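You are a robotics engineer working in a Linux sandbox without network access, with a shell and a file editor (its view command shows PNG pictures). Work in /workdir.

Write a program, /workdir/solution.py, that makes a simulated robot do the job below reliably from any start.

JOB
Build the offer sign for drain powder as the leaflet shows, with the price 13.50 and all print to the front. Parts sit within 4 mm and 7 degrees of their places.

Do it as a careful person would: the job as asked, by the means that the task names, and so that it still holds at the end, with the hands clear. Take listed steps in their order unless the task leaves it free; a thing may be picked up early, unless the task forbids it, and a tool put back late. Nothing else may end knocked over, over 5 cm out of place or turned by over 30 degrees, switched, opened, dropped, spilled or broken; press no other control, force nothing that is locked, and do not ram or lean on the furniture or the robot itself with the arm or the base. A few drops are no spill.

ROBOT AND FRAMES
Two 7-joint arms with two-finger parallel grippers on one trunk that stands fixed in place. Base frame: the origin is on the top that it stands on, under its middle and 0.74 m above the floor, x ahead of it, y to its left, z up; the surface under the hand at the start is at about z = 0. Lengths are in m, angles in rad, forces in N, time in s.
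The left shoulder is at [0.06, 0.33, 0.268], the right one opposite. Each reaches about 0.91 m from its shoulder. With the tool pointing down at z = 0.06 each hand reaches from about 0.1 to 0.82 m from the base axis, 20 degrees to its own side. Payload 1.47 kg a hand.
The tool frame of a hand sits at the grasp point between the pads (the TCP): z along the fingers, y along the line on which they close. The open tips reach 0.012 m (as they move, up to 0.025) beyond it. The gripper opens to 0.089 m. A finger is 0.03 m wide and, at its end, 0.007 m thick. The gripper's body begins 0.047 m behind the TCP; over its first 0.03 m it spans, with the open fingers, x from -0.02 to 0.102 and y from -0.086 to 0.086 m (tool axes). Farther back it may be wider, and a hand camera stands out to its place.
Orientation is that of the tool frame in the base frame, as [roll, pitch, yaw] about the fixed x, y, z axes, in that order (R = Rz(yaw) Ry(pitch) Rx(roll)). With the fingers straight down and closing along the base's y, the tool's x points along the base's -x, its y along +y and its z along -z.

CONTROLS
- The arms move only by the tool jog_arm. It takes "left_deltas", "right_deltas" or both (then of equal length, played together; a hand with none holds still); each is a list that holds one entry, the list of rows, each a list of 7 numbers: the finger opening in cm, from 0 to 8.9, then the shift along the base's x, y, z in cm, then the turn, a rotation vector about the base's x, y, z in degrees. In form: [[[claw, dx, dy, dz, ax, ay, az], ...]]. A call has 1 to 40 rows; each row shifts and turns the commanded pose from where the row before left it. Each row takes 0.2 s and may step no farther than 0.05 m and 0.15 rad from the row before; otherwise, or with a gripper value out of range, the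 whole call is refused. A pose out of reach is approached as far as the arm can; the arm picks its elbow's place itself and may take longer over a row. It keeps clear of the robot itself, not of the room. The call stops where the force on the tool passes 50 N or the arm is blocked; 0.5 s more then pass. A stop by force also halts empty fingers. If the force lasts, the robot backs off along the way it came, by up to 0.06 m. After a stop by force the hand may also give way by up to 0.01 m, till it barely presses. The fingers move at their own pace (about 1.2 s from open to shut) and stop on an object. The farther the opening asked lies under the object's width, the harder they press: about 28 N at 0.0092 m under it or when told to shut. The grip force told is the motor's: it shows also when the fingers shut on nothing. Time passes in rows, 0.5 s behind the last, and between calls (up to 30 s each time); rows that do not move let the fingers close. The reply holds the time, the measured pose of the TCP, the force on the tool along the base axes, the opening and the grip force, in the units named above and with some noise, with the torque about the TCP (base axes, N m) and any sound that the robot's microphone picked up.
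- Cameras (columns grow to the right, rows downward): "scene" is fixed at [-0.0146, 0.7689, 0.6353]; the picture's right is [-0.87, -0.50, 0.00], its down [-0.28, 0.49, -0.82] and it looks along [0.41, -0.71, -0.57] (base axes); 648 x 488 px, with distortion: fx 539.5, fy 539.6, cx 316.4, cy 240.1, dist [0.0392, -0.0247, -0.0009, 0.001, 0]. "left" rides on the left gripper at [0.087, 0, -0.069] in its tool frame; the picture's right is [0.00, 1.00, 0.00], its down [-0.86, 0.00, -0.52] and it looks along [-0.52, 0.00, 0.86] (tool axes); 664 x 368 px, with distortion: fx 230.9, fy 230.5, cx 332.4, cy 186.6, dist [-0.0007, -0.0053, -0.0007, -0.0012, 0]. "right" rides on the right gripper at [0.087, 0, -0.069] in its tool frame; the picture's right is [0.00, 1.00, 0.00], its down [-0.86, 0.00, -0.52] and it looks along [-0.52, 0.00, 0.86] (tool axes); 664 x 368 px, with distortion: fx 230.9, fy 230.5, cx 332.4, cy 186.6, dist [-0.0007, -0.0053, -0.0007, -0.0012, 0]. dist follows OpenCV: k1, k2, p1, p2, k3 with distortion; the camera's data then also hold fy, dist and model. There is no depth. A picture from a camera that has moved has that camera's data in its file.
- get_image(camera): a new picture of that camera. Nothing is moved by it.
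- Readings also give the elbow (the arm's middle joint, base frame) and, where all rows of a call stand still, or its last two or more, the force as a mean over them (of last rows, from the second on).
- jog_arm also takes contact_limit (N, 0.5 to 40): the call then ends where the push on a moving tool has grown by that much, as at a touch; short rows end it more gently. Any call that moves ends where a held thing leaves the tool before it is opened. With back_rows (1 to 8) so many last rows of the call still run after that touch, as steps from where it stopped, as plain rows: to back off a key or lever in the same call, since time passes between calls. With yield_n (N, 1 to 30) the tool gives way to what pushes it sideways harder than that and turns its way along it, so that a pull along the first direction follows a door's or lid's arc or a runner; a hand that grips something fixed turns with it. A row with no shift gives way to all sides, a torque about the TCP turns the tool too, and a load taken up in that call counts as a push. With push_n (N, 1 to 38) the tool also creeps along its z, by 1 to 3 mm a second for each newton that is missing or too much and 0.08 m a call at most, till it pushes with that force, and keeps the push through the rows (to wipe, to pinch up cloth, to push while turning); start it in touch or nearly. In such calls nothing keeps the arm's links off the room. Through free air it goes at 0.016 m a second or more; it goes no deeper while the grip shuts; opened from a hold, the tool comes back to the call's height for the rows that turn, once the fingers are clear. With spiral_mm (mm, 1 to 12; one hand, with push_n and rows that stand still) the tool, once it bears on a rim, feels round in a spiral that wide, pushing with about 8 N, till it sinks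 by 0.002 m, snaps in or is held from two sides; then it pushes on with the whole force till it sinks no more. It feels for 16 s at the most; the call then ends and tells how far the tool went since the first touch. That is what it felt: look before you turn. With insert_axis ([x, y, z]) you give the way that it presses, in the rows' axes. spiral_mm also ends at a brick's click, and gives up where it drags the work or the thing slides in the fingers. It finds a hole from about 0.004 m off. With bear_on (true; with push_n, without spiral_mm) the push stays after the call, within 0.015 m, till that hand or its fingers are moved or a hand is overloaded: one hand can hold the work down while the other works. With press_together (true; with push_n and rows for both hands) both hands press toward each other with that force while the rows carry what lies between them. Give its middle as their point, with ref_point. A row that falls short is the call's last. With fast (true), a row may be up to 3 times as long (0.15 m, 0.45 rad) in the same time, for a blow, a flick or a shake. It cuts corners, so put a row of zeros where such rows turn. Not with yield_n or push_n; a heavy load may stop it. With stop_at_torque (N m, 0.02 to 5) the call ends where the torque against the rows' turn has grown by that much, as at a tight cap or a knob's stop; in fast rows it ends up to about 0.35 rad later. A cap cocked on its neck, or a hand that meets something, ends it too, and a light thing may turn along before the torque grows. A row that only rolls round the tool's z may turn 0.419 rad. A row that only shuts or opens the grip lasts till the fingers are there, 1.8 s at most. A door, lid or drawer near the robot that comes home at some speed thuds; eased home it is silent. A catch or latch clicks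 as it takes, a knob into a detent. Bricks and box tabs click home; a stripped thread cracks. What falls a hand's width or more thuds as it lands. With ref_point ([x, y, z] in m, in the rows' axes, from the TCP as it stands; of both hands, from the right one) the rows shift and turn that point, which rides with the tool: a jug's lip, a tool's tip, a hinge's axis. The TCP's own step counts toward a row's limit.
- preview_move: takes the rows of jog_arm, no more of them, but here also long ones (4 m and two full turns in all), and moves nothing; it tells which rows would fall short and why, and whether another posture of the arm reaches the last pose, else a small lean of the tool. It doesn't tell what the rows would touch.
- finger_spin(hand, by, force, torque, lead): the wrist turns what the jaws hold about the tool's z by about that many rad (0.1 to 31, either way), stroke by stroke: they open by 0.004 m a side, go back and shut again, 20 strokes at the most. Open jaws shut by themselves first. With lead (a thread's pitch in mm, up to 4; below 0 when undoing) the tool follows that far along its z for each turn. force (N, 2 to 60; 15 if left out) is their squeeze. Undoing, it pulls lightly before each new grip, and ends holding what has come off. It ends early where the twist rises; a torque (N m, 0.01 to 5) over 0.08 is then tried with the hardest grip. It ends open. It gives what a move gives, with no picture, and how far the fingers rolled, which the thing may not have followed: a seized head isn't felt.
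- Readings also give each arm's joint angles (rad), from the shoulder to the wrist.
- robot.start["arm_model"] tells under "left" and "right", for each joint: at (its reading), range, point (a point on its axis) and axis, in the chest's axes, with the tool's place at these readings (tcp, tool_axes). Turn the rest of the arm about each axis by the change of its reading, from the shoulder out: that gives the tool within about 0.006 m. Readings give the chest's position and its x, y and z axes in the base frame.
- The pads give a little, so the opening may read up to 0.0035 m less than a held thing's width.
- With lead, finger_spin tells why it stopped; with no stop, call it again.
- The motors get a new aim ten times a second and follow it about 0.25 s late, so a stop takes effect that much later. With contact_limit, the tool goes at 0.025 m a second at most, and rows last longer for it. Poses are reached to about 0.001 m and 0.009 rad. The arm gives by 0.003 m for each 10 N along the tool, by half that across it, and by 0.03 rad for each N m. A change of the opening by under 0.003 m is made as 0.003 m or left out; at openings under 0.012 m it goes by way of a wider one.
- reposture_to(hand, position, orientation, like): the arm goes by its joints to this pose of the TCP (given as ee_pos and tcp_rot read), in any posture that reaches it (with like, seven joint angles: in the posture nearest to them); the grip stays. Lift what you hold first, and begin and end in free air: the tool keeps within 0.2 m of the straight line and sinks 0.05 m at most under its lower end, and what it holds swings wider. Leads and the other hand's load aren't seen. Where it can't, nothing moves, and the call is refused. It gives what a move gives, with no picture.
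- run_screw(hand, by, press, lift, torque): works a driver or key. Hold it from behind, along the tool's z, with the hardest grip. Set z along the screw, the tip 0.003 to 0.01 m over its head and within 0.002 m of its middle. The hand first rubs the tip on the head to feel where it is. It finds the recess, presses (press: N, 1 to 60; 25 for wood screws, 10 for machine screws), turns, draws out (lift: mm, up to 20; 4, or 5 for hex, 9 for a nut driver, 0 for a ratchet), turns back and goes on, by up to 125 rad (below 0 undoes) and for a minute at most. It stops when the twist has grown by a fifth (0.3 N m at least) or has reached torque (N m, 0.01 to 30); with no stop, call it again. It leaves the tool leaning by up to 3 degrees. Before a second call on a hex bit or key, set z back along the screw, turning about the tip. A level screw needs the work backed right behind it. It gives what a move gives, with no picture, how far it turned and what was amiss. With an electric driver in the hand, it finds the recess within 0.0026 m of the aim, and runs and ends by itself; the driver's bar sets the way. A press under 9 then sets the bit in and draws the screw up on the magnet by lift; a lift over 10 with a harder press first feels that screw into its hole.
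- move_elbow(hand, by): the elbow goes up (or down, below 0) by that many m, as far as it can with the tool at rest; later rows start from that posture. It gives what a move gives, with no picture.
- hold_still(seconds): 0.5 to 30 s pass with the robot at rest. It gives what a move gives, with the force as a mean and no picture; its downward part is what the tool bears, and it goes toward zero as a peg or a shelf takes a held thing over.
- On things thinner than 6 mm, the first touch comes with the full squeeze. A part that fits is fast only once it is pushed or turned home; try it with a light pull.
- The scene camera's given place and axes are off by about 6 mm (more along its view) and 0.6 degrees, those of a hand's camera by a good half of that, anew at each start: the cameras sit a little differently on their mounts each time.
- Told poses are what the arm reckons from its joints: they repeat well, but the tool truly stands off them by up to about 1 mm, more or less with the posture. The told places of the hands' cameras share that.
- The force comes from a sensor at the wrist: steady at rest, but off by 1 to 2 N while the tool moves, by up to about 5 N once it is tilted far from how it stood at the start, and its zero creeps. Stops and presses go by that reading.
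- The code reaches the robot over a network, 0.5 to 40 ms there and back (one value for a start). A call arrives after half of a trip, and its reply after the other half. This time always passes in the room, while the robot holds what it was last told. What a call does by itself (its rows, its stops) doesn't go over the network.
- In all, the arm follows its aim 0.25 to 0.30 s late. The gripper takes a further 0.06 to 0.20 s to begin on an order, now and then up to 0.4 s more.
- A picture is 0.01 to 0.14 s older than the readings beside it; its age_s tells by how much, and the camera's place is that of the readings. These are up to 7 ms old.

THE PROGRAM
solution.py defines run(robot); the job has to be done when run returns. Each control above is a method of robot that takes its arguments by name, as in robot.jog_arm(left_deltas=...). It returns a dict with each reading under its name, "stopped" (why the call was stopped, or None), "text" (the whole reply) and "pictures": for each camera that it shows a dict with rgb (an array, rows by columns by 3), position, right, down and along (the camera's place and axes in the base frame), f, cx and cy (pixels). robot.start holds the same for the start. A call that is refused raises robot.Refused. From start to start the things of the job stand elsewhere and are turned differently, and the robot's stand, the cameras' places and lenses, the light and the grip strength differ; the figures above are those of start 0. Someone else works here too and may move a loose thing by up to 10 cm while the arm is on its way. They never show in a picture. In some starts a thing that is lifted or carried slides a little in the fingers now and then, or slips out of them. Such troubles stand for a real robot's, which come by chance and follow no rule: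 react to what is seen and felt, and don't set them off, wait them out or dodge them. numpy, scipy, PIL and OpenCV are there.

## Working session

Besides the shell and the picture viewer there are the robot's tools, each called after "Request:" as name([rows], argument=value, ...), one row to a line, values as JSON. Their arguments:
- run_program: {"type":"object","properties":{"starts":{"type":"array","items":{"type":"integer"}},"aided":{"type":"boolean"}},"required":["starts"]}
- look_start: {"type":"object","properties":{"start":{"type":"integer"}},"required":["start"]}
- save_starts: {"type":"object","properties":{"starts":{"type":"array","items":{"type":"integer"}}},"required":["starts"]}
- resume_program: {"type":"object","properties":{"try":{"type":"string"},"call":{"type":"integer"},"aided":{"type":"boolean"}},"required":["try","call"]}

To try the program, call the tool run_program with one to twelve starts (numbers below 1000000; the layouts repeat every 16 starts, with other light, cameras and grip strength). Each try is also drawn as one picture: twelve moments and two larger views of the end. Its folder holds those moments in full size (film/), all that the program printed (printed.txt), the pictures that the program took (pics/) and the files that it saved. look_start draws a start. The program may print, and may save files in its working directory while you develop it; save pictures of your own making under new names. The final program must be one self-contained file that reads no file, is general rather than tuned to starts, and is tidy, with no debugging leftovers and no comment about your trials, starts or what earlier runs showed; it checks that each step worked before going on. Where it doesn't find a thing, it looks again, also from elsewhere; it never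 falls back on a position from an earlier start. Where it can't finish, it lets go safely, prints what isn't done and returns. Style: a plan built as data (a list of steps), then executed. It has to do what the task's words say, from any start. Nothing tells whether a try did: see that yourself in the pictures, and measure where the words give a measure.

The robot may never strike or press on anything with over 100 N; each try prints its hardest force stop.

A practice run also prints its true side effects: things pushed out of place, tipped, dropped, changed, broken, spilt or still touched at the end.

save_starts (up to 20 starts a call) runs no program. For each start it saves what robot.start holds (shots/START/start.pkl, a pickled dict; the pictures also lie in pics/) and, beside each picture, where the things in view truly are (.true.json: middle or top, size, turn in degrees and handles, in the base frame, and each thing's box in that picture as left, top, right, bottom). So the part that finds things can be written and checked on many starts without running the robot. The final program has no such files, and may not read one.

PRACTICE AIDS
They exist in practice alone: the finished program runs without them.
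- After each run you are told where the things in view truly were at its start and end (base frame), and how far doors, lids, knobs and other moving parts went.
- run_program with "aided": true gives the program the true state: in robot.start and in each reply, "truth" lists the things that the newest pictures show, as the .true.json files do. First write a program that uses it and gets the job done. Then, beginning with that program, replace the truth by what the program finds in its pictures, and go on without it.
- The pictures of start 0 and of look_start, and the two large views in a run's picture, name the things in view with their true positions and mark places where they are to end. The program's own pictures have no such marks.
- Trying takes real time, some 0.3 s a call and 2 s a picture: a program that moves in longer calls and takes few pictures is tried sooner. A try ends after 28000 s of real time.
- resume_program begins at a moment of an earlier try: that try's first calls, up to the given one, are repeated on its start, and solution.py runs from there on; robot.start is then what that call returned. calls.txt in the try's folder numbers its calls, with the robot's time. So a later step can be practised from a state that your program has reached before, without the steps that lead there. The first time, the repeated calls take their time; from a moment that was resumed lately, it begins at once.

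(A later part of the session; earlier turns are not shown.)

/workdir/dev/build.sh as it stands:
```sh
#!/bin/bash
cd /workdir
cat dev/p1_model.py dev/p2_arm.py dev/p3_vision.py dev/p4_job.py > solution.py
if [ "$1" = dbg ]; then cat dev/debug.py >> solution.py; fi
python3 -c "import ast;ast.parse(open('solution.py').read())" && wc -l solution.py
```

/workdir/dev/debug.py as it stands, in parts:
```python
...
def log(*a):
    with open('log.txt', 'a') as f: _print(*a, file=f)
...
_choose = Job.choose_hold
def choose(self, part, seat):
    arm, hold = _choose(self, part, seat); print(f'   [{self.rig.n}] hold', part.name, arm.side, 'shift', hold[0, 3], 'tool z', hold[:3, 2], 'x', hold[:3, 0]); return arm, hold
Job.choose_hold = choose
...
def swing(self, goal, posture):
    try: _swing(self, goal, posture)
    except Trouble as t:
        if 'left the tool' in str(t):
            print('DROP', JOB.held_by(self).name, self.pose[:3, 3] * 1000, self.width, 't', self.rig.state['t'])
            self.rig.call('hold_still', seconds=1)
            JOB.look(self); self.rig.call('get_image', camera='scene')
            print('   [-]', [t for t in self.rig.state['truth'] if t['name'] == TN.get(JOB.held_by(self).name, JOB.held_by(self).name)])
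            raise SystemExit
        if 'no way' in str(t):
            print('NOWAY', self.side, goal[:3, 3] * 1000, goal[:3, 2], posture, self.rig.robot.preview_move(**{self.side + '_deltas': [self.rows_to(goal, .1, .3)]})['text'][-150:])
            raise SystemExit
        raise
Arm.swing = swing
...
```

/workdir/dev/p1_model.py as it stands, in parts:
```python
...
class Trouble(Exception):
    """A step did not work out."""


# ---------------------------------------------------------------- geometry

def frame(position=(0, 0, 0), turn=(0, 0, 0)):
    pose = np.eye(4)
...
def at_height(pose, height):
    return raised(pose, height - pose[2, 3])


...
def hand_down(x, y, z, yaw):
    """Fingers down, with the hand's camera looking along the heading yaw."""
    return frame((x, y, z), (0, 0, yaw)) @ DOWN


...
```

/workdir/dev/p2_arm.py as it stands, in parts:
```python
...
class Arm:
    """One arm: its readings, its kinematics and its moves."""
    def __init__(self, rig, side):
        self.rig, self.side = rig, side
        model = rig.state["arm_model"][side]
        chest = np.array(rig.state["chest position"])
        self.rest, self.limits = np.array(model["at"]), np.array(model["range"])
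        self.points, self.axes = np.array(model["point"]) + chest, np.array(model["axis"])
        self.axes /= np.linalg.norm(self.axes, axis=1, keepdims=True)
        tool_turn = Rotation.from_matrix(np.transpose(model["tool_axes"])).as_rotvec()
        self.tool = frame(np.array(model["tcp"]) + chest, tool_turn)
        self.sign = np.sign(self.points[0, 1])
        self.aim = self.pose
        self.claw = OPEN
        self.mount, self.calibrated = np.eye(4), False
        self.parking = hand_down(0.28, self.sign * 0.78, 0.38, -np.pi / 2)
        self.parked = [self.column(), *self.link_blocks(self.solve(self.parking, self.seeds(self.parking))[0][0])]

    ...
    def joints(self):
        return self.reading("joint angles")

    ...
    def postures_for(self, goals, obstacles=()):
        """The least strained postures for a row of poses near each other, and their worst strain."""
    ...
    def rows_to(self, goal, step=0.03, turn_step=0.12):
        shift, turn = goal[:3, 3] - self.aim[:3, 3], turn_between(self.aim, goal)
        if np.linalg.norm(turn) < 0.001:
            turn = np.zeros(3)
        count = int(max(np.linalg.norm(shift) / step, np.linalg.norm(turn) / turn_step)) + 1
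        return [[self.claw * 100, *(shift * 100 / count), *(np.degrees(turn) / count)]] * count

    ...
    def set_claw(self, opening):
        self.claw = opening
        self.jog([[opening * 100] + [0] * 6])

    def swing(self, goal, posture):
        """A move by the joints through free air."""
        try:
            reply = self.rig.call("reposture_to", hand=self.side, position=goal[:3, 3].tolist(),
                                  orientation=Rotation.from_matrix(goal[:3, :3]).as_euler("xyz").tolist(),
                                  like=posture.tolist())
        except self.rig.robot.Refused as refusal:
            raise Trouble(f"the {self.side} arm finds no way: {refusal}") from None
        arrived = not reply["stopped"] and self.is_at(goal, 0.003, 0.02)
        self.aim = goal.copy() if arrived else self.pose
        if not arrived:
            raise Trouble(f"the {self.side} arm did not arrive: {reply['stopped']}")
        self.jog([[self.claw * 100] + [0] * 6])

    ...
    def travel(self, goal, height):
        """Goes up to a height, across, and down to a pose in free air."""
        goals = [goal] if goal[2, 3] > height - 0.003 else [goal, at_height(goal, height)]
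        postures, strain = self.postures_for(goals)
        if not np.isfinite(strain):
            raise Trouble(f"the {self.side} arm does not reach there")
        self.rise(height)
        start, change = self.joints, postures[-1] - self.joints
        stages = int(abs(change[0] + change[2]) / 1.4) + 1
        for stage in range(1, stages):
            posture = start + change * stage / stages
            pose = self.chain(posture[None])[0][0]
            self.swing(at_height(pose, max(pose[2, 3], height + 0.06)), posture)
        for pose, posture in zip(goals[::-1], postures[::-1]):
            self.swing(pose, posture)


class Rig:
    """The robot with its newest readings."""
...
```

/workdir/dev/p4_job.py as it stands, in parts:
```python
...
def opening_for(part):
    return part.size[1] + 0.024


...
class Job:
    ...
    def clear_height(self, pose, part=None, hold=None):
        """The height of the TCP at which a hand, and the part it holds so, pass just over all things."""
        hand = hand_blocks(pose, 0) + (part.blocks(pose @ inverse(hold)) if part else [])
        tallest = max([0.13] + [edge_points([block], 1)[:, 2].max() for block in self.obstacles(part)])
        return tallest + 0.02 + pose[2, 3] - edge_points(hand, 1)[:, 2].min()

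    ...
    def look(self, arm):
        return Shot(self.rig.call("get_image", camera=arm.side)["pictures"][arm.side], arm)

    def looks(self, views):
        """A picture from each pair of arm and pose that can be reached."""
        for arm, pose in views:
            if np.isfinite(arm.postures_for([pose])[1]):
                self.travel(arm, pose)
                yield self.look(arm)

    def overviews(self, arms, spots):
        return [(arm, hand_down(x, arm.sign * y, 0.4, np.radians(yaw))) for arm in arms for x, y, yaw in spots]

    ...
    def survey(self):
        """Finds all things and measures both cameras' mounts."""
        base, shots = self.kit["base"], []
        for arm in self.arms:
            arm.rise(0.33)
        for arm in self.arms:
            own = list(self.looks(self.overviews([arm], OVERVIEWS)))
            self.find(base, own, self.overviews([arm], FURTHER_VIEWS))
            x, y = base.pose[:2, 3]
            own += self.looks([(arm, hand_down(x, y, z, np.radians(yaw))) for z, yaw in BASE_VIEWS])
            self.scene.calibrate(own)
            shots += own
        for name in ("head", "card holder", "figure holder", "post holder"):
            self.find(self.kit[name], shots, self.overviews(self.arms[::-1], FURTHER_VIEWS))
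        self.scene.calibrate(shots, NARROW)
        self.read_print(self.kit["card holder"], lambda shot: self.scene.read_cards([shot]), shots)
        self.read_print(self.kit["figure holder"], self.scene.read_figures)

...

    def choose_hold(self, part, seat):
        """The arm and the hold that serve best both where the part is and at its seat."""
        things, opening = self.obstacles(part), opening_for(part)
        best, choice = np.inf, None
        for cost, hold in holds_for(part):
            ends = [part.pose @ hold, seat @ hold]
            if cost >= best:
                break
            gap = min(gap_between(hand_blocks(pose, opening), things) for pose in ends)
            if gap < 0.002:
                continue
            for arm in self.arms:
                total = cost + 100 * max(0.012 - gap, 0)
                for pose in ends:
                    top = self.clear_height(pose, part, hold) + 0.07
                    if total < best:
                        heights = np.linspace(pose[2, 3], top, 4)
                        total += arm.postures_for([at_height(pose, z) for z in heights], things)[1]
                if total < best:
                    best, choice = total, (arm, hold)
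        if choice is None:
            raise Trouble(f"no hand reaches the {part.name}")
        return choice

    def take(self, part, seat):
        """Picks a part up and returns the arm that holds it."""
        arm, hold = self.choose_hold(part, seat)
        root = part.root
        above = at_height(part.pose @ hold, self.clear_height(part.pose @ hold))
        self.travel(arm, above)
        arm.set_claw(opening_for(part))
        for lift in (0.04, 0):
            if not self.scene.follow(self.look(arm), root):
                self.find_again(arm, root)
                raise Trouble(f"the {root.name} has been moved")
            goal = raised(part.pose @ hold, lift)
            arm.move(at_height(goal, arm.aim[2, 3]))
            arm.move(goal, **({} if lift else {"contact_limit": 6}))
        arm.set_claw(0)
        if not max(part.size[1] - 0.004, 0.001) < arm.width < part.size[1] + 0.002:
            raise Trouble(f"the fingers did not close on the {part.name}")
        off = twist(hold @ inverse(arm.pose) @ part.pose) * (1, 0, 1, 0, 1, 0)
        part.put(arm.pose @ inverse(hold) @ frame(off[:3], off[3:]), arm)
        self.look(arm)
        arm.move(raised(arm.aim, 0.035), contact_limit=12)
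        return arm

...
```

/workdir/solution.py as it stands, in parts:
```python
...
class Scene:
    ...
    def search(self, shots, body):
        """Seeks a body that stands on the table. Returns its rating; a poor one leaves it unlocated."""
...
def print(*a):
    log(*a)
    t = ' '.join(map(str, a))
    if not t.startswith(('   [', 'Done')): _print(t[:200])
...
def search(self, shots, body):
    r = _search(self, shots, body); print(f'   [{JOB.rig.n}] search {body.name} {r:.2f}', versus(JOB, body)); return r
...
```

Request:
run_program(starts=[1,11], aided=true)

```text
start 1: the program ran to its end; ended at 138 s after 103 calls; force stops 0; side effects: none; picture: runs/016_start1/film.png
truly, at the start (base frame, m): sign post middle [0.176, 0.213, 0.066], turned -99.0 degrees; figure one tile middle [0.362, 0.418, 0.038], turned -120.0 degrees; figure three tile middle [0.388, 0.465, 0.038], turned -120.0 degrees; figure five tile middle [0.341, 0.523, 0.038], turned -120.0 degrees; figure zero tile middle [0.261, 0.382, 0.038], turned -120.0 degrees; offer card middle [0.417, -0.239, 0.067], turned -107.0 degrees; drain powder card middle [0.375, -0.133, 0.036], turned -107.0 degrees; figure seven tile middle [0.335, 0.371, 0.038], turned -120.0 degrees; figure two tile middle [0.288, 0.429, 0.038], turned -120.0 degrees; figure eight tile middle [0.314, 0.476, 0.038], turned -120.0 degrees; figure holder middle [0.331, 0.435, 0.009], turned -120.0 degrees; sign base middle [0.32, 0.1, 0.021], turned -90.0 degrees; leaflet middle [0.656, 0.105, 0.133], turned -96.0 degrees; post holder middle [0.176, 0.213, 0.015], turned -99.0 degrees; card holder middle [0.392, -0.2, 0.011], turned -107.0 degrees; floor cleaner card middle [0.341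, -0.248, 0.036], turned -107.0 degrees
truly, at the end (base frame, m): sign post middle [0.176, 0.213, 0.066], turned -99.0 degrees; sign head middle [0.131, -0.147, 0.02], turned 108.0 degrees; figure one tile middle [0.362, 0.418, 0.038], turned -120.0 degrees; figure three tile middle [0.388, 0.465, 0.038], turned -120.0 degrees; figure five tile middle [0.341, 0.523, 0.038], turned -120.0 degrees; figure zero tile middle [0.261, 0.382, 0.038], turned -120.0 degrees; offer card middle [0.417, -0.239, 0.067], turned -106.0 degrees; drain powder card middle [0.28, 0.1, 0.04], turned -90.0 degrees; card holder middle [0.392, -0.2, 0.011], turned -106.0 degrees; floor cleaner card middle [0.341, -0.248, 0.036], turned -106.0 degrees; leaflet middle [0.656, 0.105, 0.133], turned -96.0 degrees
NOWAY right [176.1 212.4 248.3] [ 0.   0.3 -1. ] [ 1.4  0.1  0.   2.   0.   0.8 -0.1] by 0.02 m and 0.0 rad; no clear posture reaches the last pose from here; it does with the tool turned by [0.035, 0

start 11: the program ran to its end; ended at 202 s after 144 calls; force stops 0; side effects: none; picture: runs/016_start11/film.png
truly, at the start (base frame, m): sign post middle [0.119, -0.008, 0.066], turned -74.0 degrees; sign head middle [0.208, -0.347, 0.02], turned 71.0 degrees; figure one tile middle [0.301, 0.159, 0.038], turned -85.0 degrees; figure three tile middle [0.296, 0.213, 0.038], turned -85.0 degrees; figure five tile middle [0.224, 0.234, 0.038], turned -85.0 degrees; figure zero tile middle [0.238, 0.073, 0.038], turned -85.0 degrees; offer card middle [0.387, -0.406, 0.067], turned -93.0 degrees; drain powder card middle [0.323, -0.312, 0.036], turned -93.0 degrees; leaflet middle [0.596, -0.197, 0.133], turned -82.0 degrees; figure seven tile middle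 [0.305, 0.106, 0.038], turned -85.0 degrees; sign base middle [0.27, -0.15, 0.021], turned -90.0 degrees; card holder middle [0.354, -0.374, 0.011], turned -93.0 degrees; floor cleaner card middle [0.316, -0.432, 0.036], turned -93.0 degrees; figure two tile middle [0.233, 0.126, 0.038], turned -85.0 degrees; figure holder middle [0.266, 0.156, 0.009], turned -85.0 degrees; figure eight tile middle [0.228, 0.18, 0.038], turned -85.0 degrees
truly, at the end (base frame, m): sign post middle [0.282, -0.15, 0.074], turned 90.0 degrees; sign head middle [0.208, -0.347, 0.02], turned 71.0 degrees; figure one tile middle [0.301, 0.159, 0.038], turned -85.0 degrees; figure three tile middle [0.296, 0.213, 0.038], turned -85.0 degrees; figure five tile middle [0.224, 0.234, 0.038], turned -85.0 degrees; figure zero tile middle [0.238, 0.073, 0.038], turned -85.0 degrees; offer card middle [0.387, -0.406, 0.067], turned -93.0 degrees; drain powder card middle [0.23, -0.15, 0.04], turned -90.0 degrees
NOWAY left [ 207.9 -346.   252.6] [-0.1 -0.2 -1. ] [ 1.3  0.6  0.   1.2  0.2  1.1 -0.7] nd would fall short: row 8 (row 8: the arm would meet the other arm; short by 0.074 m and 0.157 rad; no clear po
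```

```bash
cd /workdir && cat dev/p1_model.py dev/p2_arm.py > solution.py && cat >> solution.py <<'E'

def run(robot):
    import re, time
    np.set_printoptions(precision=2, suppress=True, linewidth=200)
    rig=Rig(robot)
    for a in rig.arms.values(): a.travel(a.parking,0.36)
    for arm in rig.arms.values():
        o=arm.other; sh=o.points[0,:2]
        arm.travel(hand_down(.36,arm.sign*.05,.36,-np.pi/2),.36)
        for az in (25,64,100,140):
            a=np.radians(az)*o.sign
            P=hand_down(*(sh+.5*np.array([np.cos(a),np.sin(a)])),.38,a)
            try: o.travel(P,.38)
            except Trouble as t: print(az,t); continue
            out=[]
            t0=time.time()
            for z in (.04,.15,.26,.34):
              row=[]
              for d in (-20,0,30,60,90):
                b=-np.radians(d)*o.sign; u=np.array([np.cos(b),np.sin(b)])
                keep=arm.aim
                yaw=b+np.pi/2 if o.sign>0 else b-np.pi/2
                yaw=-np.pi/2+(yaw+np.pi/2+np.pi/2)%np.pi-np.pi/2
                g=hand_down(*(sh+.3*u),z,yaw)
                rows=arm.rows_to(g,.1,.3); n=len(rows)
                rows=rows+[[8.9,*(-u*1.0),0,0,0,0]]*24
                t=robot.preview_move(**{arm.side+'_deltas':[[[float(v) for v in r] for r in rows]]})['text']
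                m=re.search(r'\(row (\d+): ([^;]*);',t)
                row.append(f"{30-(int(m[1])-n-1)}{'o' if 'other' in m[2] else 'b' if 'body' in m[2] else '?'}" if m else '<6')
              out.append(' '.join(row))
            print(arm.side,'other az',az,' | '.join(out), o.joints[:4], round(time.time()-t0,1))
        o.travel(o.parking,.38); arm.travel(arm.parking,.36)
E
```

```text
(no output)
```

Request:
run_program(starts=[0], aided=true)

```text
start 0: the program ran to its end; ended at 46 s after 28 calls; force stops 0; side effects: none; picture: runs/017_start0/film.png
truly, at the start (base frame, m): sign post middle [0.37, 0.211, 0.066], turned -57.0 degrees; sign head middle [0.133, -0.136, 0.02], turned -63.0 degrees; figure one tile middle [0.403, 0.403, 0.038], turned -68.0 degrees; figure three tile middle [0.382, 0.453, 0.038], turned -68.0 degrees; figure five tile middle [0.307, 0.451, 0.038], turned -68.0 degrees; figure zero tile middle [0.369, 0.301, 0.038], turned -68.0 degrees; offer card middle [0.465, -0.199, 0.067], turned -80.0 degrees; drain powder card middle [0.381, -0.123, 0.036], turned -80.0 degrees; leaflet middle [0.627, 0.025, 0.133], turned -86.0 degrees; figure seven tile middle [0.424, 0.353, 0.038], turned -68.0 degrees; figure two tile middle [0.349, 0.351, 0.038], turned -68.0 degrees; figure eight tile middle [0.328, 0.401, 0.038], turned -68.0 degrees; sign base middle [0.32, 0.05, 0.021], turned -90.0 degrees; figure holder middle [0.371, 0.389, 0.009], turned -68.0 degrees; card holder middle [0.425, -0.176, 0.011], turned -80.0 degrees; post holder middle [0.37, 0.211, 0.015], turned -57.0 degrees
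truly, at the end (base frame, m): sign post middle [0.37, 0.211, 0.066], turned -57.0 degrees; figure one tile middle [0.403, 0.403, 0.038], turned -68.0 degrees; figure three tile middle [0.382, 0.453, 0.038], turned -68.0 degrees; figure five tile middle [0.307, 0.451, 0.038], turned -68.0 degrees; figure zero tile middle [0.369, 0.301, 0.038], turned -68.0 degrees; offer card middle [0.465, -0.199, 0.067], turned -80.0 degrees; drain powder card middle [0.381, -0.123, 0.036], turned -80.0 degrees
25 the left arm does not reach there
64 the left arm does not reach there
100 the left arm does not reach there
140 the left arm does not reach there
25 the right arm does not reach there
64 the right arm does not reach there
100 the right arm does not reach there
140 the right arm does not reach there
```

```bash
cd /workdir && sed -i 's/,\.38,a)$/,.38,a+np.pi)/' solution.py && grep -n "a+np.pi" solution.py
```

```text
477:            P=hand_down(*(sh+.5*np.array([np.cos(a),np.sin(a)])),.38,a+np.pi)
```

Request:
run_program(starts=[0], aided=true)

```text
start 0: the program ran to its end; ended at 76 s after 204 calls; force stops 0; side effects: none; picture: runs/018_start0/film.png
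truly, at the start (base frame, m): sign post middle [0.37, 0.211, 0.066], turned -57.0 degrees; sign head middle [0.133, -0.136, 0.02], turned -63.0 degrees; figure one tile middle [0.403, 0.403, 0.038], turned -68.0 degrees; figure three tile middle [0.382, 0.453, 0.038], turned -68.0 degrees; figure five tile middle [0.307, 0.451, 0.038], turned -68.0 degrees; figure zero tile middle [0.369, 0.301, 0.038], turned -68.0 degrees; offer card middle [0.465, -0.199, 0.067], turned -80.0 degrees; drain powder card middle [0.381, -0.123, 0.036], turned -80.0 degrees; leaflet middle [0.627, 0.025, 0.133], turned -86.0 degrees; figure seven tile middle [0.424, 0.353, 0.038], turned -68.0 degrees; figure two tile middle [0.349, 0.351, 0.038], turned -68.0 degrees; figure eight tile middle [0.328, 0.401, 0.038], turned -68.0 degrees; sign base middle [0.32, 0.05, 0.021], turned -90.0 degrees; figure holder middle [0.371, 0.389, 0.009], turned -68.0 degrees; card holder middle [0.425, -0.176, 0.011], turned -80.0 degrees; post holder middle [0.37, 0.211, 0.015], turned -57.0 degrees
truly, at the end (base frame, m): sign post middle [0.37, 0.211, 0.066], turned -57.0 degrees; figure one tile middle [0.403, 0.403, 0.038], turned -68.0 degrees; figure three tile middle [0.382, 0.453, 0.038], turned -68.0 degrees; figure five tile middle [0.307, 0.451, 0.038], turned -68.0 degrees; figure zero tile middle [0.369, 0.301, 0.038], turned -68.0 degrees; offer card middle [0.465, -0.199, 0.067], turned -80.0 degrees; drain powder card middle [0.381, -0.123, 0.036], turned -80.0 degrees
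right other az 25 32? 17b 16o 18o 31b | 32? 31? 17o 20o 18o | 32? 31? 20o 23o 20o | 32? 31? 20o 21o 20o [-0.42  0.1  -0.02  1.49] 10.4
right other az 64 32? 20o 18o 16o 31b | 32? 31? 21o 17o 15o | 32? 31? 23o 18o 14o | 32? 31? 21o 19o 15o [-1.03  0.1  -0.1   1.49] 10.4
right other az 100 32? 18o 16b 16b 31b | 32? 31? 16o 15o 15o | 32? 31? 17o 13o 14o | 32? 31? 18o 14o 13o [-1.75  0.1   0.    1.49] 9.1
right other az 140 32? 16b 16b 16b 31b | 32? 31? 15o 15o 15o | 32? 31? 13o 14o 15o | 32? 31? 13o 14o 14o [-2.33  0.09 -0.12  1.49] 8.8
left other az 25 32? 17o 19o 31b 31b | 32? 31? 18o 31b 18o | 32? 31? 20o 30b 20o | 32? 31? 20o 30b 20o [-0.53  0.1   0.1   1.49] 9.7
left other az 64 32? 20o 18o 31b 31b | 32? 31? 21o 31b 15o | 32? 31? 23o 30b 14o | 32? 31? 21o 30b 15o [-1.06  0.09 -0.06  1.49] 9.1
left other az 100 32? 18o 16b 31b 31b | 32? 31? 15o 31b 15o | 32? 31? 17o 30b 14o | 32? 31? 19o 30b 14o [-1.67  0.1  -0.09  1.49] 9.9
left other az 140 32? 17b 16b 31b 31b | 32? 31? 16o 31b 15o | 32? 31? 13b 30b 15o | 32? 31? 13o 30b 14o [-2.31  0.1  -0.14  1.49] 9.0
```

```bash
cd /workdir && python3 - <<'E'
s=open('dev/p2_arm.py').read()
s=s.replace("hand_down(0.28, self.sign * 0.78, 0.38, -np.pi / 2)","hand_down(-0.26, self.sign * 0.71, 0.38, -self.sign * 0.9)")
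open('dev/p2_arm.py','w').write(s)
E
dev/build.sh dbg
export OMP_NUM_THREADS=1; (python3 dev/k3.py 0 1 2 3 4 5 6 7 > /tmp/k3a.txt 2>&1 &  python3 dev/k3.py 8 9 10 11 12 13 14 15 > /tmp/k3b.txt 2>&1; wait); cat /tmp/k3a.txt /tmp/k3b.txt | sed 's/\[np.float64(-0.06)\]//; s/ s0//g; s/ p0//g; s/ 0.0\/0.0//g' | grep -E " s-?[0-9]| p[0-9]|NONE"
```

```text
1294 solution.py
1 | 2s | 8 |  | 0 | l+ | r+ p15 0.1/0.0 | l+ | l+ | l+ | l+ | l- p15 0.7/0.0 | r+ | 0
2 | 3s | 7 |  | 0 | l- s-12 | l+ 0.9/0.0 | l+ s-30 0.1/0.0 | r+ | l+ | r+ | l+ | r+ | 0
4 | 2s | 8 |  | 0 | r- | r+ | l+ s12 0.4/0.0 | l+ | l+ | l+ | l+ | r+ | 0
5 | 3s | 7 |  | 0 | r+ 0.0/0.2 | r+ | l- p30 | r+ | r+ | r+ | l+ | r+ | 0
6 | 6s | 8 |  | 1 | l+ | r- 0.3/0.0 | l+ s-12 2.9/0.0 | l+ | l+ | l- 0.9/0.0 | l- 0.8/0.0 | r+ | 0
8 | 2s | 8 |  | 0 | l+ | r- 0.4/0.0 | l+ | l+ | l+ | l- 1.2/0.0 | r- p15 0.1/0.1 | r+ | 0
9 | 3s | 8 |  | 2 | r+ | r+ | l+ s-12 0.3/0.0 | l- | l+ | l- p15 | r+ | r+ | 0
11 | 5s | 7 |  | 0 | l- s-30 | r+ 1.2/0.0 | l+ s30 0.7/0.0 | r+ | r+ | r+ 0.2/0.0 | l- | r+ | 0
13 | 5s | 5 |  | 0 | r+ 0.0/0.8 | r+ | r+ p30 0.4/0.0 | r+ | r+ | r+ | r+ | r+ | 0
14 | 3s | 8 |  | 4 | r+ | r+ 0.9/0.0 | l- | l+ 0.8/0.0 | l+ 0.7/0.0 | l- p30 0.2/0.0 | r+ p15 | r+ | 0
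15 | 4s | 7 |  | 0 | r+ | l+ | l+ s12 2.7/0.0 | r+ | l+ | l+ | l+ | r+ | 0
```

Request:
run_program(starts=[1,11], aided=true)

```text
start 1: the program ran to its end; ended at 489 s after 364 calls; force stops 0; side effects: none; picture: runs/019_start1/film.png
truly, at the start (base frame, m): sign post middle [0.176, 0.213, 0.066], turned -99.0 degrees; figure one tile middle [0.362, 0.418, 0.038], turned -120.0 degrees; figure three tile middle [0.388, 0.465, 0.038], turned -120.0 degrees; figure five tile middle [0.341, 0.523, 0.038], turned -120.0 degrees; figure zero tile middle [0.261, 0.382, 0.038], turned -120.0 degrees; offer card middle [0.417, -0.239, 0.067], turned -107.0 degrees; drain powder card middle [0.375, -0.133, 0.036], turned -107.0 degrees; figure seven tile middle [0.335, 0.371, 0.038], turned -120.0 degrees; figure two tile middle [0.288, 0.429, 0.038], turned -120.0 degrees; figure eight tile middle [0.314, 0.476, 0.038], turned -120.0 degrees; figure holder middle [0.331, 0.435, 0.009], turned -120.0 degrees; sign base middle [0.32, 0.1, 0.021], turned -90.0 degrees; leaflet middle [0.656, 0.105, 0.133], turned -96.0 degrees; post holder middle [0.176, 0.213, 0.015], turned -99.0 degrees; card holder middle [0.392, -0.2, 0.011], turned -107.0 degrees; floor cleaner card middle [0.341, -0.248, 0.036], turned -107.0 degrees
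truly, at the end (base frame, m): sign post middle [0.332, 0.1, 0.074], turned 90.0 degrees; sign head middle [0.332, 0.1, 0.134], turned -89.0 degrees; figure one tile middle [0.322, 0.163, 0.173], turned -89.0 degrees; figure three tile middle [0.322, 0.124, 0.173], turned -89.0 degrees; figure five tile middle [0.323, 0.076, 0.173], turned -89.0 degrees; figure zero tile middle [0.324, 0.037, 0.173], turned -89.0 degrees; offer card middle [0.343, 0.1, 0.2], turned -89.0 degrees; drain powder card middle [0.28, 0.1, 0.04], turned -90.0 degrees

start 11: the program ran to its end; ended at 213 s after 156 calls; force stops 0; side effects: none; picture: runs/019_start11/film.png
truly, at the start (base frame, m): sign post middle [0.119, -0.008, 0.066], turned -74.0 degrees; sign head middle [0.208, -0.347, 0.02], turned 71.0 degrees; figure one tile middle [0.301, 0.159, 0.038], turned -85.0 degrees; figure three tile middle [0.296, 0.213, 0.038], turned -85.0 degrees; figure five tile middle [0.224, 0.234, 0.038], turned -85.0 degrees; figure zero tile middle [0.238, 0.073, 0.038], turned -85.0 degrees; offer card middle [0.387, -0.406, 0.067], turned -93.0 degrees; drain powder card middle [0.323, -0.312, 0.036], turned -93.0 degrees; leaflet middle [0.596, -0.197, 0.133], turned -82.0 degrees; figure seven tile middle [0.305, 0.106, 0.038], turned -85.0 degrees; sign base middle [0.27, -0.15, 0.021], turned -90.0 degrees; card holder middle [0.354, -0.374, 0.011], turned -93.0 degrees; floor cleaner card middle [0.316, -0.432, 0.036], turned -93.0 degrees; figure two tile middle [0.233, 0.126, 0.038], turned -85.0 degrees; figure holder middle [0.266, 0.156, 0.009], turned -85.0 degrees; figure eight tile middle [0.228, 0.18, 0.038], turned -85.0 degrees
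truly, at the end (base frame, m): sign post middle [0.282, -0.15, 0.074], turned -90.0 degrees; sign head middle [0.208, -0.347, 0.02], turned 71.0 degrees; figure one tile middle [0.301, 0.159, 0.038], turned -85.0 degrees; figure three tile middle [0.296, 0.213, 0.038], turned -85.0 degrees; figure five tile middle [0.224, 0.234, 0.038], turned -85.0 degrees; figure zero tile middle [0.238, 0.073, 0.038], turned -85.0 degrees; offer card middle [0.387, -0.406, 0.067], turned -93.0 degrees; drain powder card middle [0.231, -0.15, 0.04], turned -90.0 degrees
NOWAY left [ 217.7 -317.7  249.4] [ 0. -0. -1.] [ 1.3  0.8  0.   0.8  0.   1.5 -0.6] 0.009 m and 0.017 rad; no clear posture reaches the last pose from here; it does with the tool turned by [-0.244, 0
```

```bash
cd /workdir && python3 - <<'E'
s=open('dev/p1_model.py').read()
s=s.replace('''    """A step did not work out."""
''','''    """A step did not work out."""


class NoWay(Trouble):
    """An arm does not reach a pose; it stands in free air."""
''')
open('dev/p1_model.py','w').write(s)
s=open('dev/p2_arm.py').read()
s=s.replace('raise Trouble(f"the {self.side} arm finds no way','raise NoWay(f"the {self.side} arm finds no way').replace('raise Trouble(f"the {self.side} arm does not reach there','raise NoWay(f"the {self.side} arm does not reach there')
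open('dev/p2_arm.py','w').write(s)
s=open('dev/p4_job.py').read()
s=s.replace("def choose_hold(self, part, seat):","def choose_hold(self, part, seat, refused=()):")
s=s.replace("""            for arm in self.arms:
                total = cost""","""            for arm in self.arms:
                if any(arm is other and np.allclose(hold, same) for other, same in refused):
                    continue
                total = cost""")
s=s.replace("""        arm, hold = self.choose_hold(part, seat)
        root = part.root
        above = at_height(part.pose @ hold, self.clear_height(part.pose @ hold))
        self.travel(arm, above)
        arm.set_claw(opening_for(part))
""","""        root, refused = part.root, []
        while True:
            arm, hold = self.choose_hold(part, seat, refused)
            grasp = part.pose @ hold
            try:
                self.travel(arm, at_height(grasp, self.clear_height(grasp)))
                arm.set_claw(opening_for(part))
                if arm.can_move(grasp):
                    break
            except NoWay:
                pass
            refused.append((arm, hold))
""")
s=s.replace("""            if np.isfinite(arm.postures_for([pose])[1]):
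                self.travel(arm, pose)
                yield self.look(arm)""","""            if np.isfinite(arm.postures_for([pose])[1]):
                try:
                    self.travel(arm, pose)
                except NoWay:
                    continue
                yield self.look(arm)""")
open('dev/p4_job.py','w').write(s)
s=open('dev/debug.py').read()
s=s.replace("def choose(self, part, seat):\n    arm, hold = _choose(self, part, seat)","def choose(self, part, seat, *a):\n    arm, hold = _choose(self, part, seat, *a)")
s=s.replace("""            print('NOWAY', self.side, goal[:3, 3] * 1000, goal[:3, 2], posture, self.rig.robot.preview_move(**{self.side + '_deltas': [self.rows_to(goal, .1, .3)]})['text'][-150:])
            raise SystemExit
""","""            print('   [-] NOWAY', self.side, goal[:3, 3] * 1000, goal[:3, 2], posture, self.rig.robot.preview_move(**{self.side + '_deltas': [self.rows_to(goal, .1, .3)]})['text'][:300])
""")
s+='''
_can = Arm.can_move
def can_move(self, goal):
    r = _can(self, goal)
    if not r: print('   [-] CANNOT', self.side, goal[:3, 3] * 1000, self.rig.robot.preview_move(**{self.side + '_deltas': [self.rows_to(goal)]})['text'][:300])
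    return r
Arm.can_move = can_move
'''
open('dev/debug.py','w').write(s)
E
dev/build.sh dbg; cat > dev/sum.sh <<'E'
#!/bin/bash
# summary of the logs of a run number
for d in $(ls -d /workdir/runs/$1_start* | sort -t t -k3 -V); do echo "== $(basename $d) $(grep -c '^Done' $d/log.txt) done; rim stops $(grep -c 'STOP stopped in row \(.\|1[01]\) ' $d/log.txt)"; grep -E "SLID|DROP|NOWAY|CANNOT|follow False|trying|Stopped|\[-\]|sound" $d/log.txt | cut -c1-${2:-260}; done
E
chmod +x dev/sum.sh
```

```text
1316 solution.py
```

Request:
run_program(starts=[2,4,6,8,11,14,15,29], aided=true)

```text
start 2: the program ran to its end; ended at 543 s after 405 calls; force stops 0; side effects: none; picture: runs/020_start2/film.png
truly, at the start (base frame, m): sign post middle [0.094, -0.077, 0.066], turned -120.0 degrees; sign head middle [0.092, -0.155, 0.02], turned 2.0 degrees; figure one tile middle [0.427, 0.136, 0.038], turned -86.0 degrees; figure three tile middle [0.423, 0.19, 0.038], turned -86.0 degrees; figure five tile middle [0.352, 0.212, 0.038], turned -86.0 degrees; figure zero tile middle [0.363, 0.051, 0.038], turned -86.0 degrees; offer card middle [0.338, -0.411, 0.067], turned -92.0 degrees; drain powder card middle [0.271, -0.319, 0.036], turned -92.0 degrees; leaflet middle [0.605, -0.1, 0.133], turned -100.0 degrees; figure two tile middle [0.359, 0.105, 0.038], turned -86.0 degrees; figure seven tile middle [0.431, 0.083, 0.038], turned -86.0 degrees; figure eight tile middle [0.355, 0.159, 0.038], turned -86.0 degrees; figure holder middle [0.392, 0.134, 0.009], turned -86.0 degrees; card holder middle [0.304, -0.38, 0.011], turned -92.0 degrees; sign base middle [0.27, -0.1, 0.021], turned -90.0 degrees; floor cleaner card middle [0.268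, -0.439, 0.036], turned -92.0 degrees
truly, at the end (base frame, m): sign head middle [0.282, -0.1, 0.134], turned -90.0 degrees; figure one tile middle [0.272, -0.037, 0.173], turned -89.0 degrees; figure three tile middle [0.273, -0.076, 0.173], turned -90.0 degrees; figure five tile middle [0.273, -0.124, 0.173], turned -90.0 degrees; figure zero tile middle [0.273, -0.163, 0.173], turned -89.0 degrees; offer card middle [0.289, -0.1, 0.2], turned -90.0 degrees; drain powder card middle [0.231, -0.1, 0.04], turned -90.0 degrees
the head has been moved; trying again
the base has been moved; trying again

start 4: the program ran to its end; ended at 254 s after 192 calls; force stops 0; side effects: none; picture: runs/020_start4/film.png
truly, at the start (base frame, m): sign post middle [0.198, 0.133, 0.066], turned -128.0 degrees; sign head middle [0.135, -0.16, 0.02], turned 100.0 degrees; figure one tile middle [0.438, 0.345, 0.038], turned -94.0 degrees; figure three tile middle [0.441, 0.399, 0.038], turned -94.0 degrees; figure five tile middle [0.373, 0.431, 0.038], turned -94.0 degrees; figure zero tile middle [0.362, 0.27, 0.038], turned -94.0 degrees; offer card middle [0.431, -0.22, 0.067], turned -104.0 degrees; drain powder card middle [0.385, -0.116, 0.036], turned -104.0 degrees; figure eight tile middle [0.37, 0.377, 0.038], turned -94.0 degrees; figure two tile middle [0.366, 0.323, 0.038], turned -94.0 degrees; leaflet middle [0.634, 0.123, 0.133], turned -93.0 degrees; figure holder middle [0.403, 0.348, 0.009], turned -94.0 degrees; figure seven tile middle [0.434, 0.291, 0.038], turned -94.0 degrees; sign base middle [0.32, 0.1, 0.021], turned -90.0 degrees; card holder middle [0.404, -0.182, 0.011], turned -104.0 degrees; floor cleaner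 card middle [0.356, -0.232, 0.036], turned -104.0 degrees
truly, at the end (base frame, m): sign post middle [0.332, 0.1, 0.074], turned 90.0 degrees; sign head middle [0.332, 0.1, 0.134], turned -90.0 degrees; figure one tile middle [0.437, 0.345, 0.038], turned -94.0 degrees; figure three tile middle [0.441, 0.399, 0.038], turned -94.0 degrees; figure five tile middle [0.374, 0.431, 0.038], turned -94.0 degrees; figure zero tile middle [0.362, 0.27, 0.038], turned -94.0 degrees; offer card middle [0.431, -0.22, 0.067], turned -104.0 degrees; drain powder card middle [0.28, 0.1, 0.04], turned -90.0 degrees; figure seven tile middle [0.434, 0.291, 0.038], turned -94.0 degrees; figure two tile middle [0.366, 0.323, 0.038], turned -94.0 degrees; figure holder middle [0.403, 0.348, 0.009], turned -94.0 degrees; figure eight tile middle [0.37, 0.377, 0.038], turned -94.0 degrees; sign base middle [0.32, 0.1, 0.021], turned -90.0 degrees; leaflet middle [0.634, 0.123, 0.133], turned -93.0 degrees; post holder middle [0.198, 0.133, 0.015], turned -128.0 degrees
DROP figure 1 [437.8 345.   99.3] 0.0 t 252.4

start 6: the program ran to its end; ended at 262 s after 194 calls; force stops 0; side effects: none; picture: runs/020_start6/film.png
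truly, at the start (base frame, m): sign post middle [0.192, 0.199, 0.066], turned -99.0 degrees; sign head middle [0.121, -0.222, 0.02], turned 176.0 degrees; figure one tile middle [0.368, 0.354, 0.038], turned -85.0 degrees; figure three tile middle [0.363, 0.408, 0.038], turned -85.0 degrees; figure five tile middle [0.29, 0.428, 0.038], turned -85.0 degrees; figure zero tile middle [0.306, 0.267, 0.038], turned -85.0 degrees; offer card middle [0.387, -0.244, 0.067], turned -97.0 degrees; drain powder card middle [0.329, -0.146, 0.036], turned -97.0 degrees; leaflet middle [0.553, 0.093, 0.133], turned -94.0 degrees; figure eight tile middle [0.296, 0.374, 0.038], turned -85.0 degrees; sign base middle [0.27, 0.05, 0.021], turned -90.0 degrees; figure holder middle [0.333, 0.351, 0.009], turned -85.0 degrees; figure two tile middle [0.301, 0.321, 0.038], turned -85.0 degrees; figure seven tile middle [0.373, 0.3, 0.038], turned -85.0 degrees; post holder middle [0.192, 0.199, 0.015], turned -99.0 degrees; card holder middle [0.356, -0.21, 0.011], turned -97.0 degrees
truly, at the end (base frame, m): sign post middle [0.282, 0.05, 0.074], turned 90.0 degrees; sign head middle [0.116, -0.225, 0.02], turned 176.0 degrees; figure one tile middle [0.368, 0.354, 0.038], turned -85.0 degrees; figure three tile middle [0.363, 0.408, 0.038], turned -85.0 degrees; figure five tile middle [0.29, 0.428, 0.038], turned -85.0 degrees; figure zero tile middle [0.306, 0.267, 0.038], turned -85.0 degrees; offer card middle [0.388, -0.245, 0.067], turned -97.0 degrees; drain powder card middle [0.231, 0.05, 0.04], turned -90.0 degrees; floor cleaner card middle [0.314, -0.266, 0.036], turned -97.0 degrees; card holder middle [0.357, -0.21, 0.011], turned -97.0 degrees; sign base middle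 [0.27, 0.05, 0.021], turned -90.0 degrees
DROP head [ 151.1 -223.3  210.1] 0.0 t 260.4

start 8: the program ran to its end; ended at 473 s after 359 calls; force stops 0; side effects: none; picture: runs/020_start8/film.png
truly, at the start (base frame, m): sign post middle [0.188, 0.201, 0.066], turned -97.0 degrees; sign head middle [0.083, -0.141, 0.02], turned 11.0 degrees; figure one tile middle [0.366, 0.261, 0.038], turned -88.0 degrees; figure three tile middle [0.364, 0.315, 0.038], turned -88.0 degrees; figure five tile middle [0.293, 0.339, 0.038], turned -88.0 degrees; figure zero tile middle [0.299, 0.177, 0.038], turned -88.0 degrees; offer card middle [0.335, -0.263, 0.067], turned -106.0 degrees; drain powder card middle [0.292, -0.157, 0.036], turned -106.0 degrees; leaflet middle [0.51, 0.058, 0.133], turned -91.0 degrees; figure eight tile middle [0.295, 0.285, 0.038], turned -88.0 degrees; figure seven tile middle [0.368, 0.207, 0.038], turned -88.0 degrees; figure two tile middle [0.297, 0.231, 0.038], turned -88.0 degrees; figure holder middle [0.331, 0.26, 0.009], turned -88.0 degrees; card holder middle [0.309, -0.225, 0.011], turned -106.0 degrees; sign base middle [0.22, 0.05, 0.021], turned -90.0 degrees; post holder middle [0.188, 0.201, 0.015], turned -97.0 degrees
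truly, at the end (base frame, m): sign post middle [0.232, 0.05, 0.074], turned -90.0 degrees; sign head middle [0.232, 0.05, 0.134], turned -89.0 degrees; figure one tile middle [0.222, 0.113, 0.173], turned -90.0 degrees; figure three tile middle [0.223, 0.074, 0.173], turned -89.0 degrees; figure five tile middle [0.223, 0.026, 0.173], turned -89.0 degrees; figure zero tile middle [0.224, -0.013, 0.173], turned -90.0 degrees; offer card middle [0.244, 0.05, 0.2], turned -89.0 degrees; drain powder card middle [0.18, 0.05, 0.04], turned -90.0 degrees

start 11: the program ran to its end; ended at 286 s after 208 calls; force stops 0; side effects: ps head is still touched; picture: runs/020_start11/film.png
truly, at the start (base frame, m): sign post middle [0.119, -0.008, 0.066], turned -74.0 degrees; sign head middle [0.208, -0.347, 0.02], turned 71.0 degrees; figure one tile middle [0.301, 0.159, 0.038], turned -85.0 degrees; figure three tile middle [0.296, 0.213, 0.038], turned -85.0 degrees; figure five tile middle [0.224, 0.234, 0.038], turned -85.0 degrees; figure zero tile middle [0.238, 0.073, 0.038], turned -85.0 degrees; offer card middle [0.387, -0.406, 0.067], turned -93.0 degrees; drain powder card middle [0.323, -0.312, 0.036], turned -93.0 degrees; leaflet middle [0.596, -0.197, 0.133], turned -82.0 degrees; figure seven tile middle [0.305, 0.106, 0.038], turned -85.0 degrees; sign base middle [0.27, -0.15, 0.021], turned -90.0 degrees; card holder middle [0.354, -0.374, 0.011], turned -93.0 degrees; floor cleaner card middle [0.316, -0.432, 0.036], turned -93.0 degrees; figure two tile middle [0.233, 0.126, 0.038], turned -85.0 degrees; figure holder middle [0.266, 0.156, 0.009], turned -85.0 degrees; figure eight tile middle [0.228, 0.18, 0.038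], turned -85.0 degrees
truly, at the end (base frame, m): sign post middle [0.282, -0.15, 0.074], turned -90.0 degrees; sign head middle [-0.271, 0.722, 0.35], turned -51.0 degrees; figure one tile middle [0.301, 0.159, 0.038], turned -85.0 degrees; figure three tile middle [0.296, 0.213, 0.038], turned -85.0 degrees; figure five tile middle [0.224, 0.234, 0.038], turned -85.0 degrees; figure zero tile middle [0.238, 0.073, 0.038], turned -85.0 degrees; offer card middle [0.322, -0.426, 0.066], turned -103.0 degrees; drain powder card middle [0.231, -0.15, 0.04], turned -90.0 degrees
the left arm did not arrive: stopped (left hand): the arm was blocked (hand on something outside); the commanded pose is now the measured one; trying again
the left arm finds no way: it found no way there; nothing moved; trying again
the left arm finds no way: it found no way there; nothing moved; trying again
the left arm finds no way: it found no way there; nothing moved; trying again
Stopped, as it failed four times. Not done: fit the head, fit the figure 1, fit the figure 3, fit the figure 5, fit the figure 0, fit the offer card, check the sign.

start 14: the program ran to its end; ended at 472 s after 357 calls; force stops 0; side effects: none; picture: runs/020_start14/film.png
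truly, at the start (base frame, m): sign post middle [0.165, 0.188, 0.066], turned -90.0 degrees; sign head middle [0.494, -0.15, 0.02], turned 91.0 degrees; figure one tile middle [0.306, 0.389, 0.038], turned -77.0 degrees; figure three tile middle [0.293, 0.441, 0.038], turned -77.0 degrees; figure five tile middle [0.219, 0.452, 0.038], turned -77.0 degrees; figure zero tile middle [0.256, 0.294, 0.038], turned -77.0 degrees; offer card middle [0.416, -0.247, 0.067], turned -79.0 degrees; drain powder card middle [0.33, -0.172, 0.036], turned -79.0 degrees; figure seven tile middle [0.318, 0.336, 0.038], turned -77.0 degrees; figure eight tile middle [0.231, 0.399, 0.038], turned -77.0 degrees; figure holder middle [0.272, 0.381, 0.009], turned -77.0 degrees; figure two tile middle [0.244, 0.347, 0.038], turned -77.0 degrees; sign base middle [0.32, 0.05, 0.021], turned -90.0 degrees; leaflet middle [0.656, 0.108, 0.133], turned -95.0 degrees; post holder middle [0.165, 0.188, 0.015], turned -90.0 degrees; card holder middle [0.376, -0.224, 0.011], turned -79.0 degrees
truly, at the end (base frame, m): sign post middle [0.332, 0.05, 0.074], turned -90.0 degrees; sign head middle [0.332, 0.05, 0.134], turned -91.0 degrees; figure one tile middle [0.324, 0.113, 0.173], turned -91.0 degrees; figure three tile middle [0.323, 0.074, 0.173], turned -91.0 degrees; figure five tile middle [0.322, 0.026, 0.173], turned -91.0 degrees; figure zero tile middle [0.322, -0.013, 0.173], turned -91.0 degrees; offer card middle [0.344, 0.05, 0.2], turned -91.0 degrees; drain powder card middle [0.279, 0.05, 0.04], turned -90.0 degrees

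start 15: the program ran to its end; ended at 130 s after 94 calls; force stops 0; side effects: none; picture: runs/020_start15/film.png
truly, at the start (base frame, m): sign post middle [0.298, 0.084, 0.066], turned -111.0 degrees; sign head middle [0.177, -0.307, 0.02], turned -66.0 degrees; figure one tile middle [0.469, 0.156, 0.038], turned -84.0 degrees; figure three tile middle [0.463, 0.21, 0.038], turned -84.0 degrees; figure five tile middle [0.391, 0.229, 0.038], turned -84.0 degrees; figure zero tile middle [0.408, 0.068, 0.038], turned -84.0 degrees; offer card middle [0.479, -0.396, 0.067], turned -85.0 degrees; drain powder card middle [0.402, -0.312, 0.036], turned -85.0 degrees; figure eight tile middle [0.397, 0.176, 0.038], turned -84.0 degrees; figure seven tile middle [0.475, 0.103, 0.038], turned -84.0 degrees; figure two tile middle [0.402, 0.122, 0.038], turned -84.0 degrees; figure holder middle [0.434, 0.152, 0.009], turned -84.0 degrees; leaflet middle [0.627, -0.208, 0.133], turned -87.0 degrees; sign base middle [0.32, -0.1, 0.021], turned -90.0 degrees; card holder middle [0.442, -0.369, 0.011], turned -85.0 degrees; post holder middle [0.298, 0.084, 0.015], turned -111.0 degrees
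truly, at the end (base frame, m): sign post middle [0.298, 0.084, 0.066], turned -111.0 degrees; sign head middle [0.177, -0.307, 0.02], turned -66.0 degrees; figure one tile middle [0.469, 0.156, 0.038], turned -84.0 degrees; figure three tile middle [0.463, 0.21, 0.038], turned -84.0 degrees; figure five tile middle [0.391, 0.229, 0.038], turned -84.0 degrees; figure zero tile middle [0.408, 0.068, 0.038], turned -84.0 degrees; offer card middle [0.479, -0.396, 0.067], turned -85.0 degrees; drain powder card middle [0.401, -0.312, 0.036], turned -85.0 degrees; card holder middle [0.442, -0.369, 0.011], turned -85.0 degrees; floor cleaner card middle [0.412, -0.432, 0.036], turned -85.0 degrees; leaflet middle [0.627, -0.208, 0.133], turned -87.0 degrees; sign base middle [0.32, -0.1, 0.021], turned -90.0 degrees; post holder middle [0.298, 0.084, 0.015], turned -111.0 degrees; figure seven tile middle [0.475, 0.103, 0.038], turned -84.0 degrees; figure two tile middle [0.402, 0.122, 0.038], turned -84.0 degrees
DROP drain powder card [ 402.2 -313.4   91.1] 0.0 t 128.9

start 29: the program ran to its end; ended at 214 s after 165 calls; force stops 0; side effects: ps head is still touched; picture: runs/020_start29/film.png
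truly, at the start (base frame, m): sign post middle [0.209, -0.063, 0.066], turned -88.0 degrees; sign head middle [0.109, -0.514, 0.02], turned -10.0 degrees; figure one tile middle [0.413, 0.077, 0.038], turned -75.0 degrees; figure three tile middle [0.398, 0.129, 0.038], turned -75.0 degrees; figure five tile middle [0.324, 0.137, 0.038], turned -75.0 degrees; figure zero tile middle [0.366, -0.019, 0.038], turned -75.0 degrees; offer card middle [0.446, -0.518, 0.067], turned -95.0 degrees; drain powder card middle [0.385, -0.422, 0.036], turned -95.0 degrees; figure seven tile middle [0.427, 0.025, 0.038], turned -75.0 degrees; figure two tile middle [0.352, 0.033, 0.038], turned -75.0 degrees; floor cleaner card middle [0.373, -0.541, 0.036], turned -95.0 degrees; card holder middle [0.414, -0.485, 0.011], turned -95.0 degrees; figure holder middle [0.379, 0.068, 0.009], turned -75.0 degrees; figure eight tile middle [0.338, 0.085, 0.038], turned -75.0 degrees; leaflet middle [0.59, -0.305, 0.133], turned -91.0 degrees; sign base middle [0.32, -0.2, 0.021], turned -90.0 degrees
truly, at the end (base frame, m): sign post middle [0.332, -0.2, 0.074], turned -90.0 degrees; sign head middle [-0.256, -0.704, 0.369], turned 51.0 degrees; figure one tile middle [0.413, 0.077, 0.038], turned -75.0 degrees; figure three tile middle [0.398, 0.129, 0.038], turned -75.0 degrees; figure five tile middle [0.324, 0.137, 0.038], turned -75.0 degrees; figure zero tile middle [0.366, -0.019, 0.038], turned -75.0 degrees; offer card middle [0.445, -0.518, 0.067], turned -95.0 degrees; drain powder card middle [0.28, -0.2, 0.04], turned -90.0 degrees
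the right arm finds no way: it found no way there; nothing moved; trying again
the right arm finds no way: it found no way there; nothing moved; trying again
the right arm finds no way: it found no way there; nothing moved; trying again
the right arm finds no way: it found no way there; nothing moved; trying again
Stopped, as it failed four times. Not done: fit the head, fit the figure 1, fit the figure 3, fit the figure 5, fit the figure 0, fit the offer card, check the sign.
```

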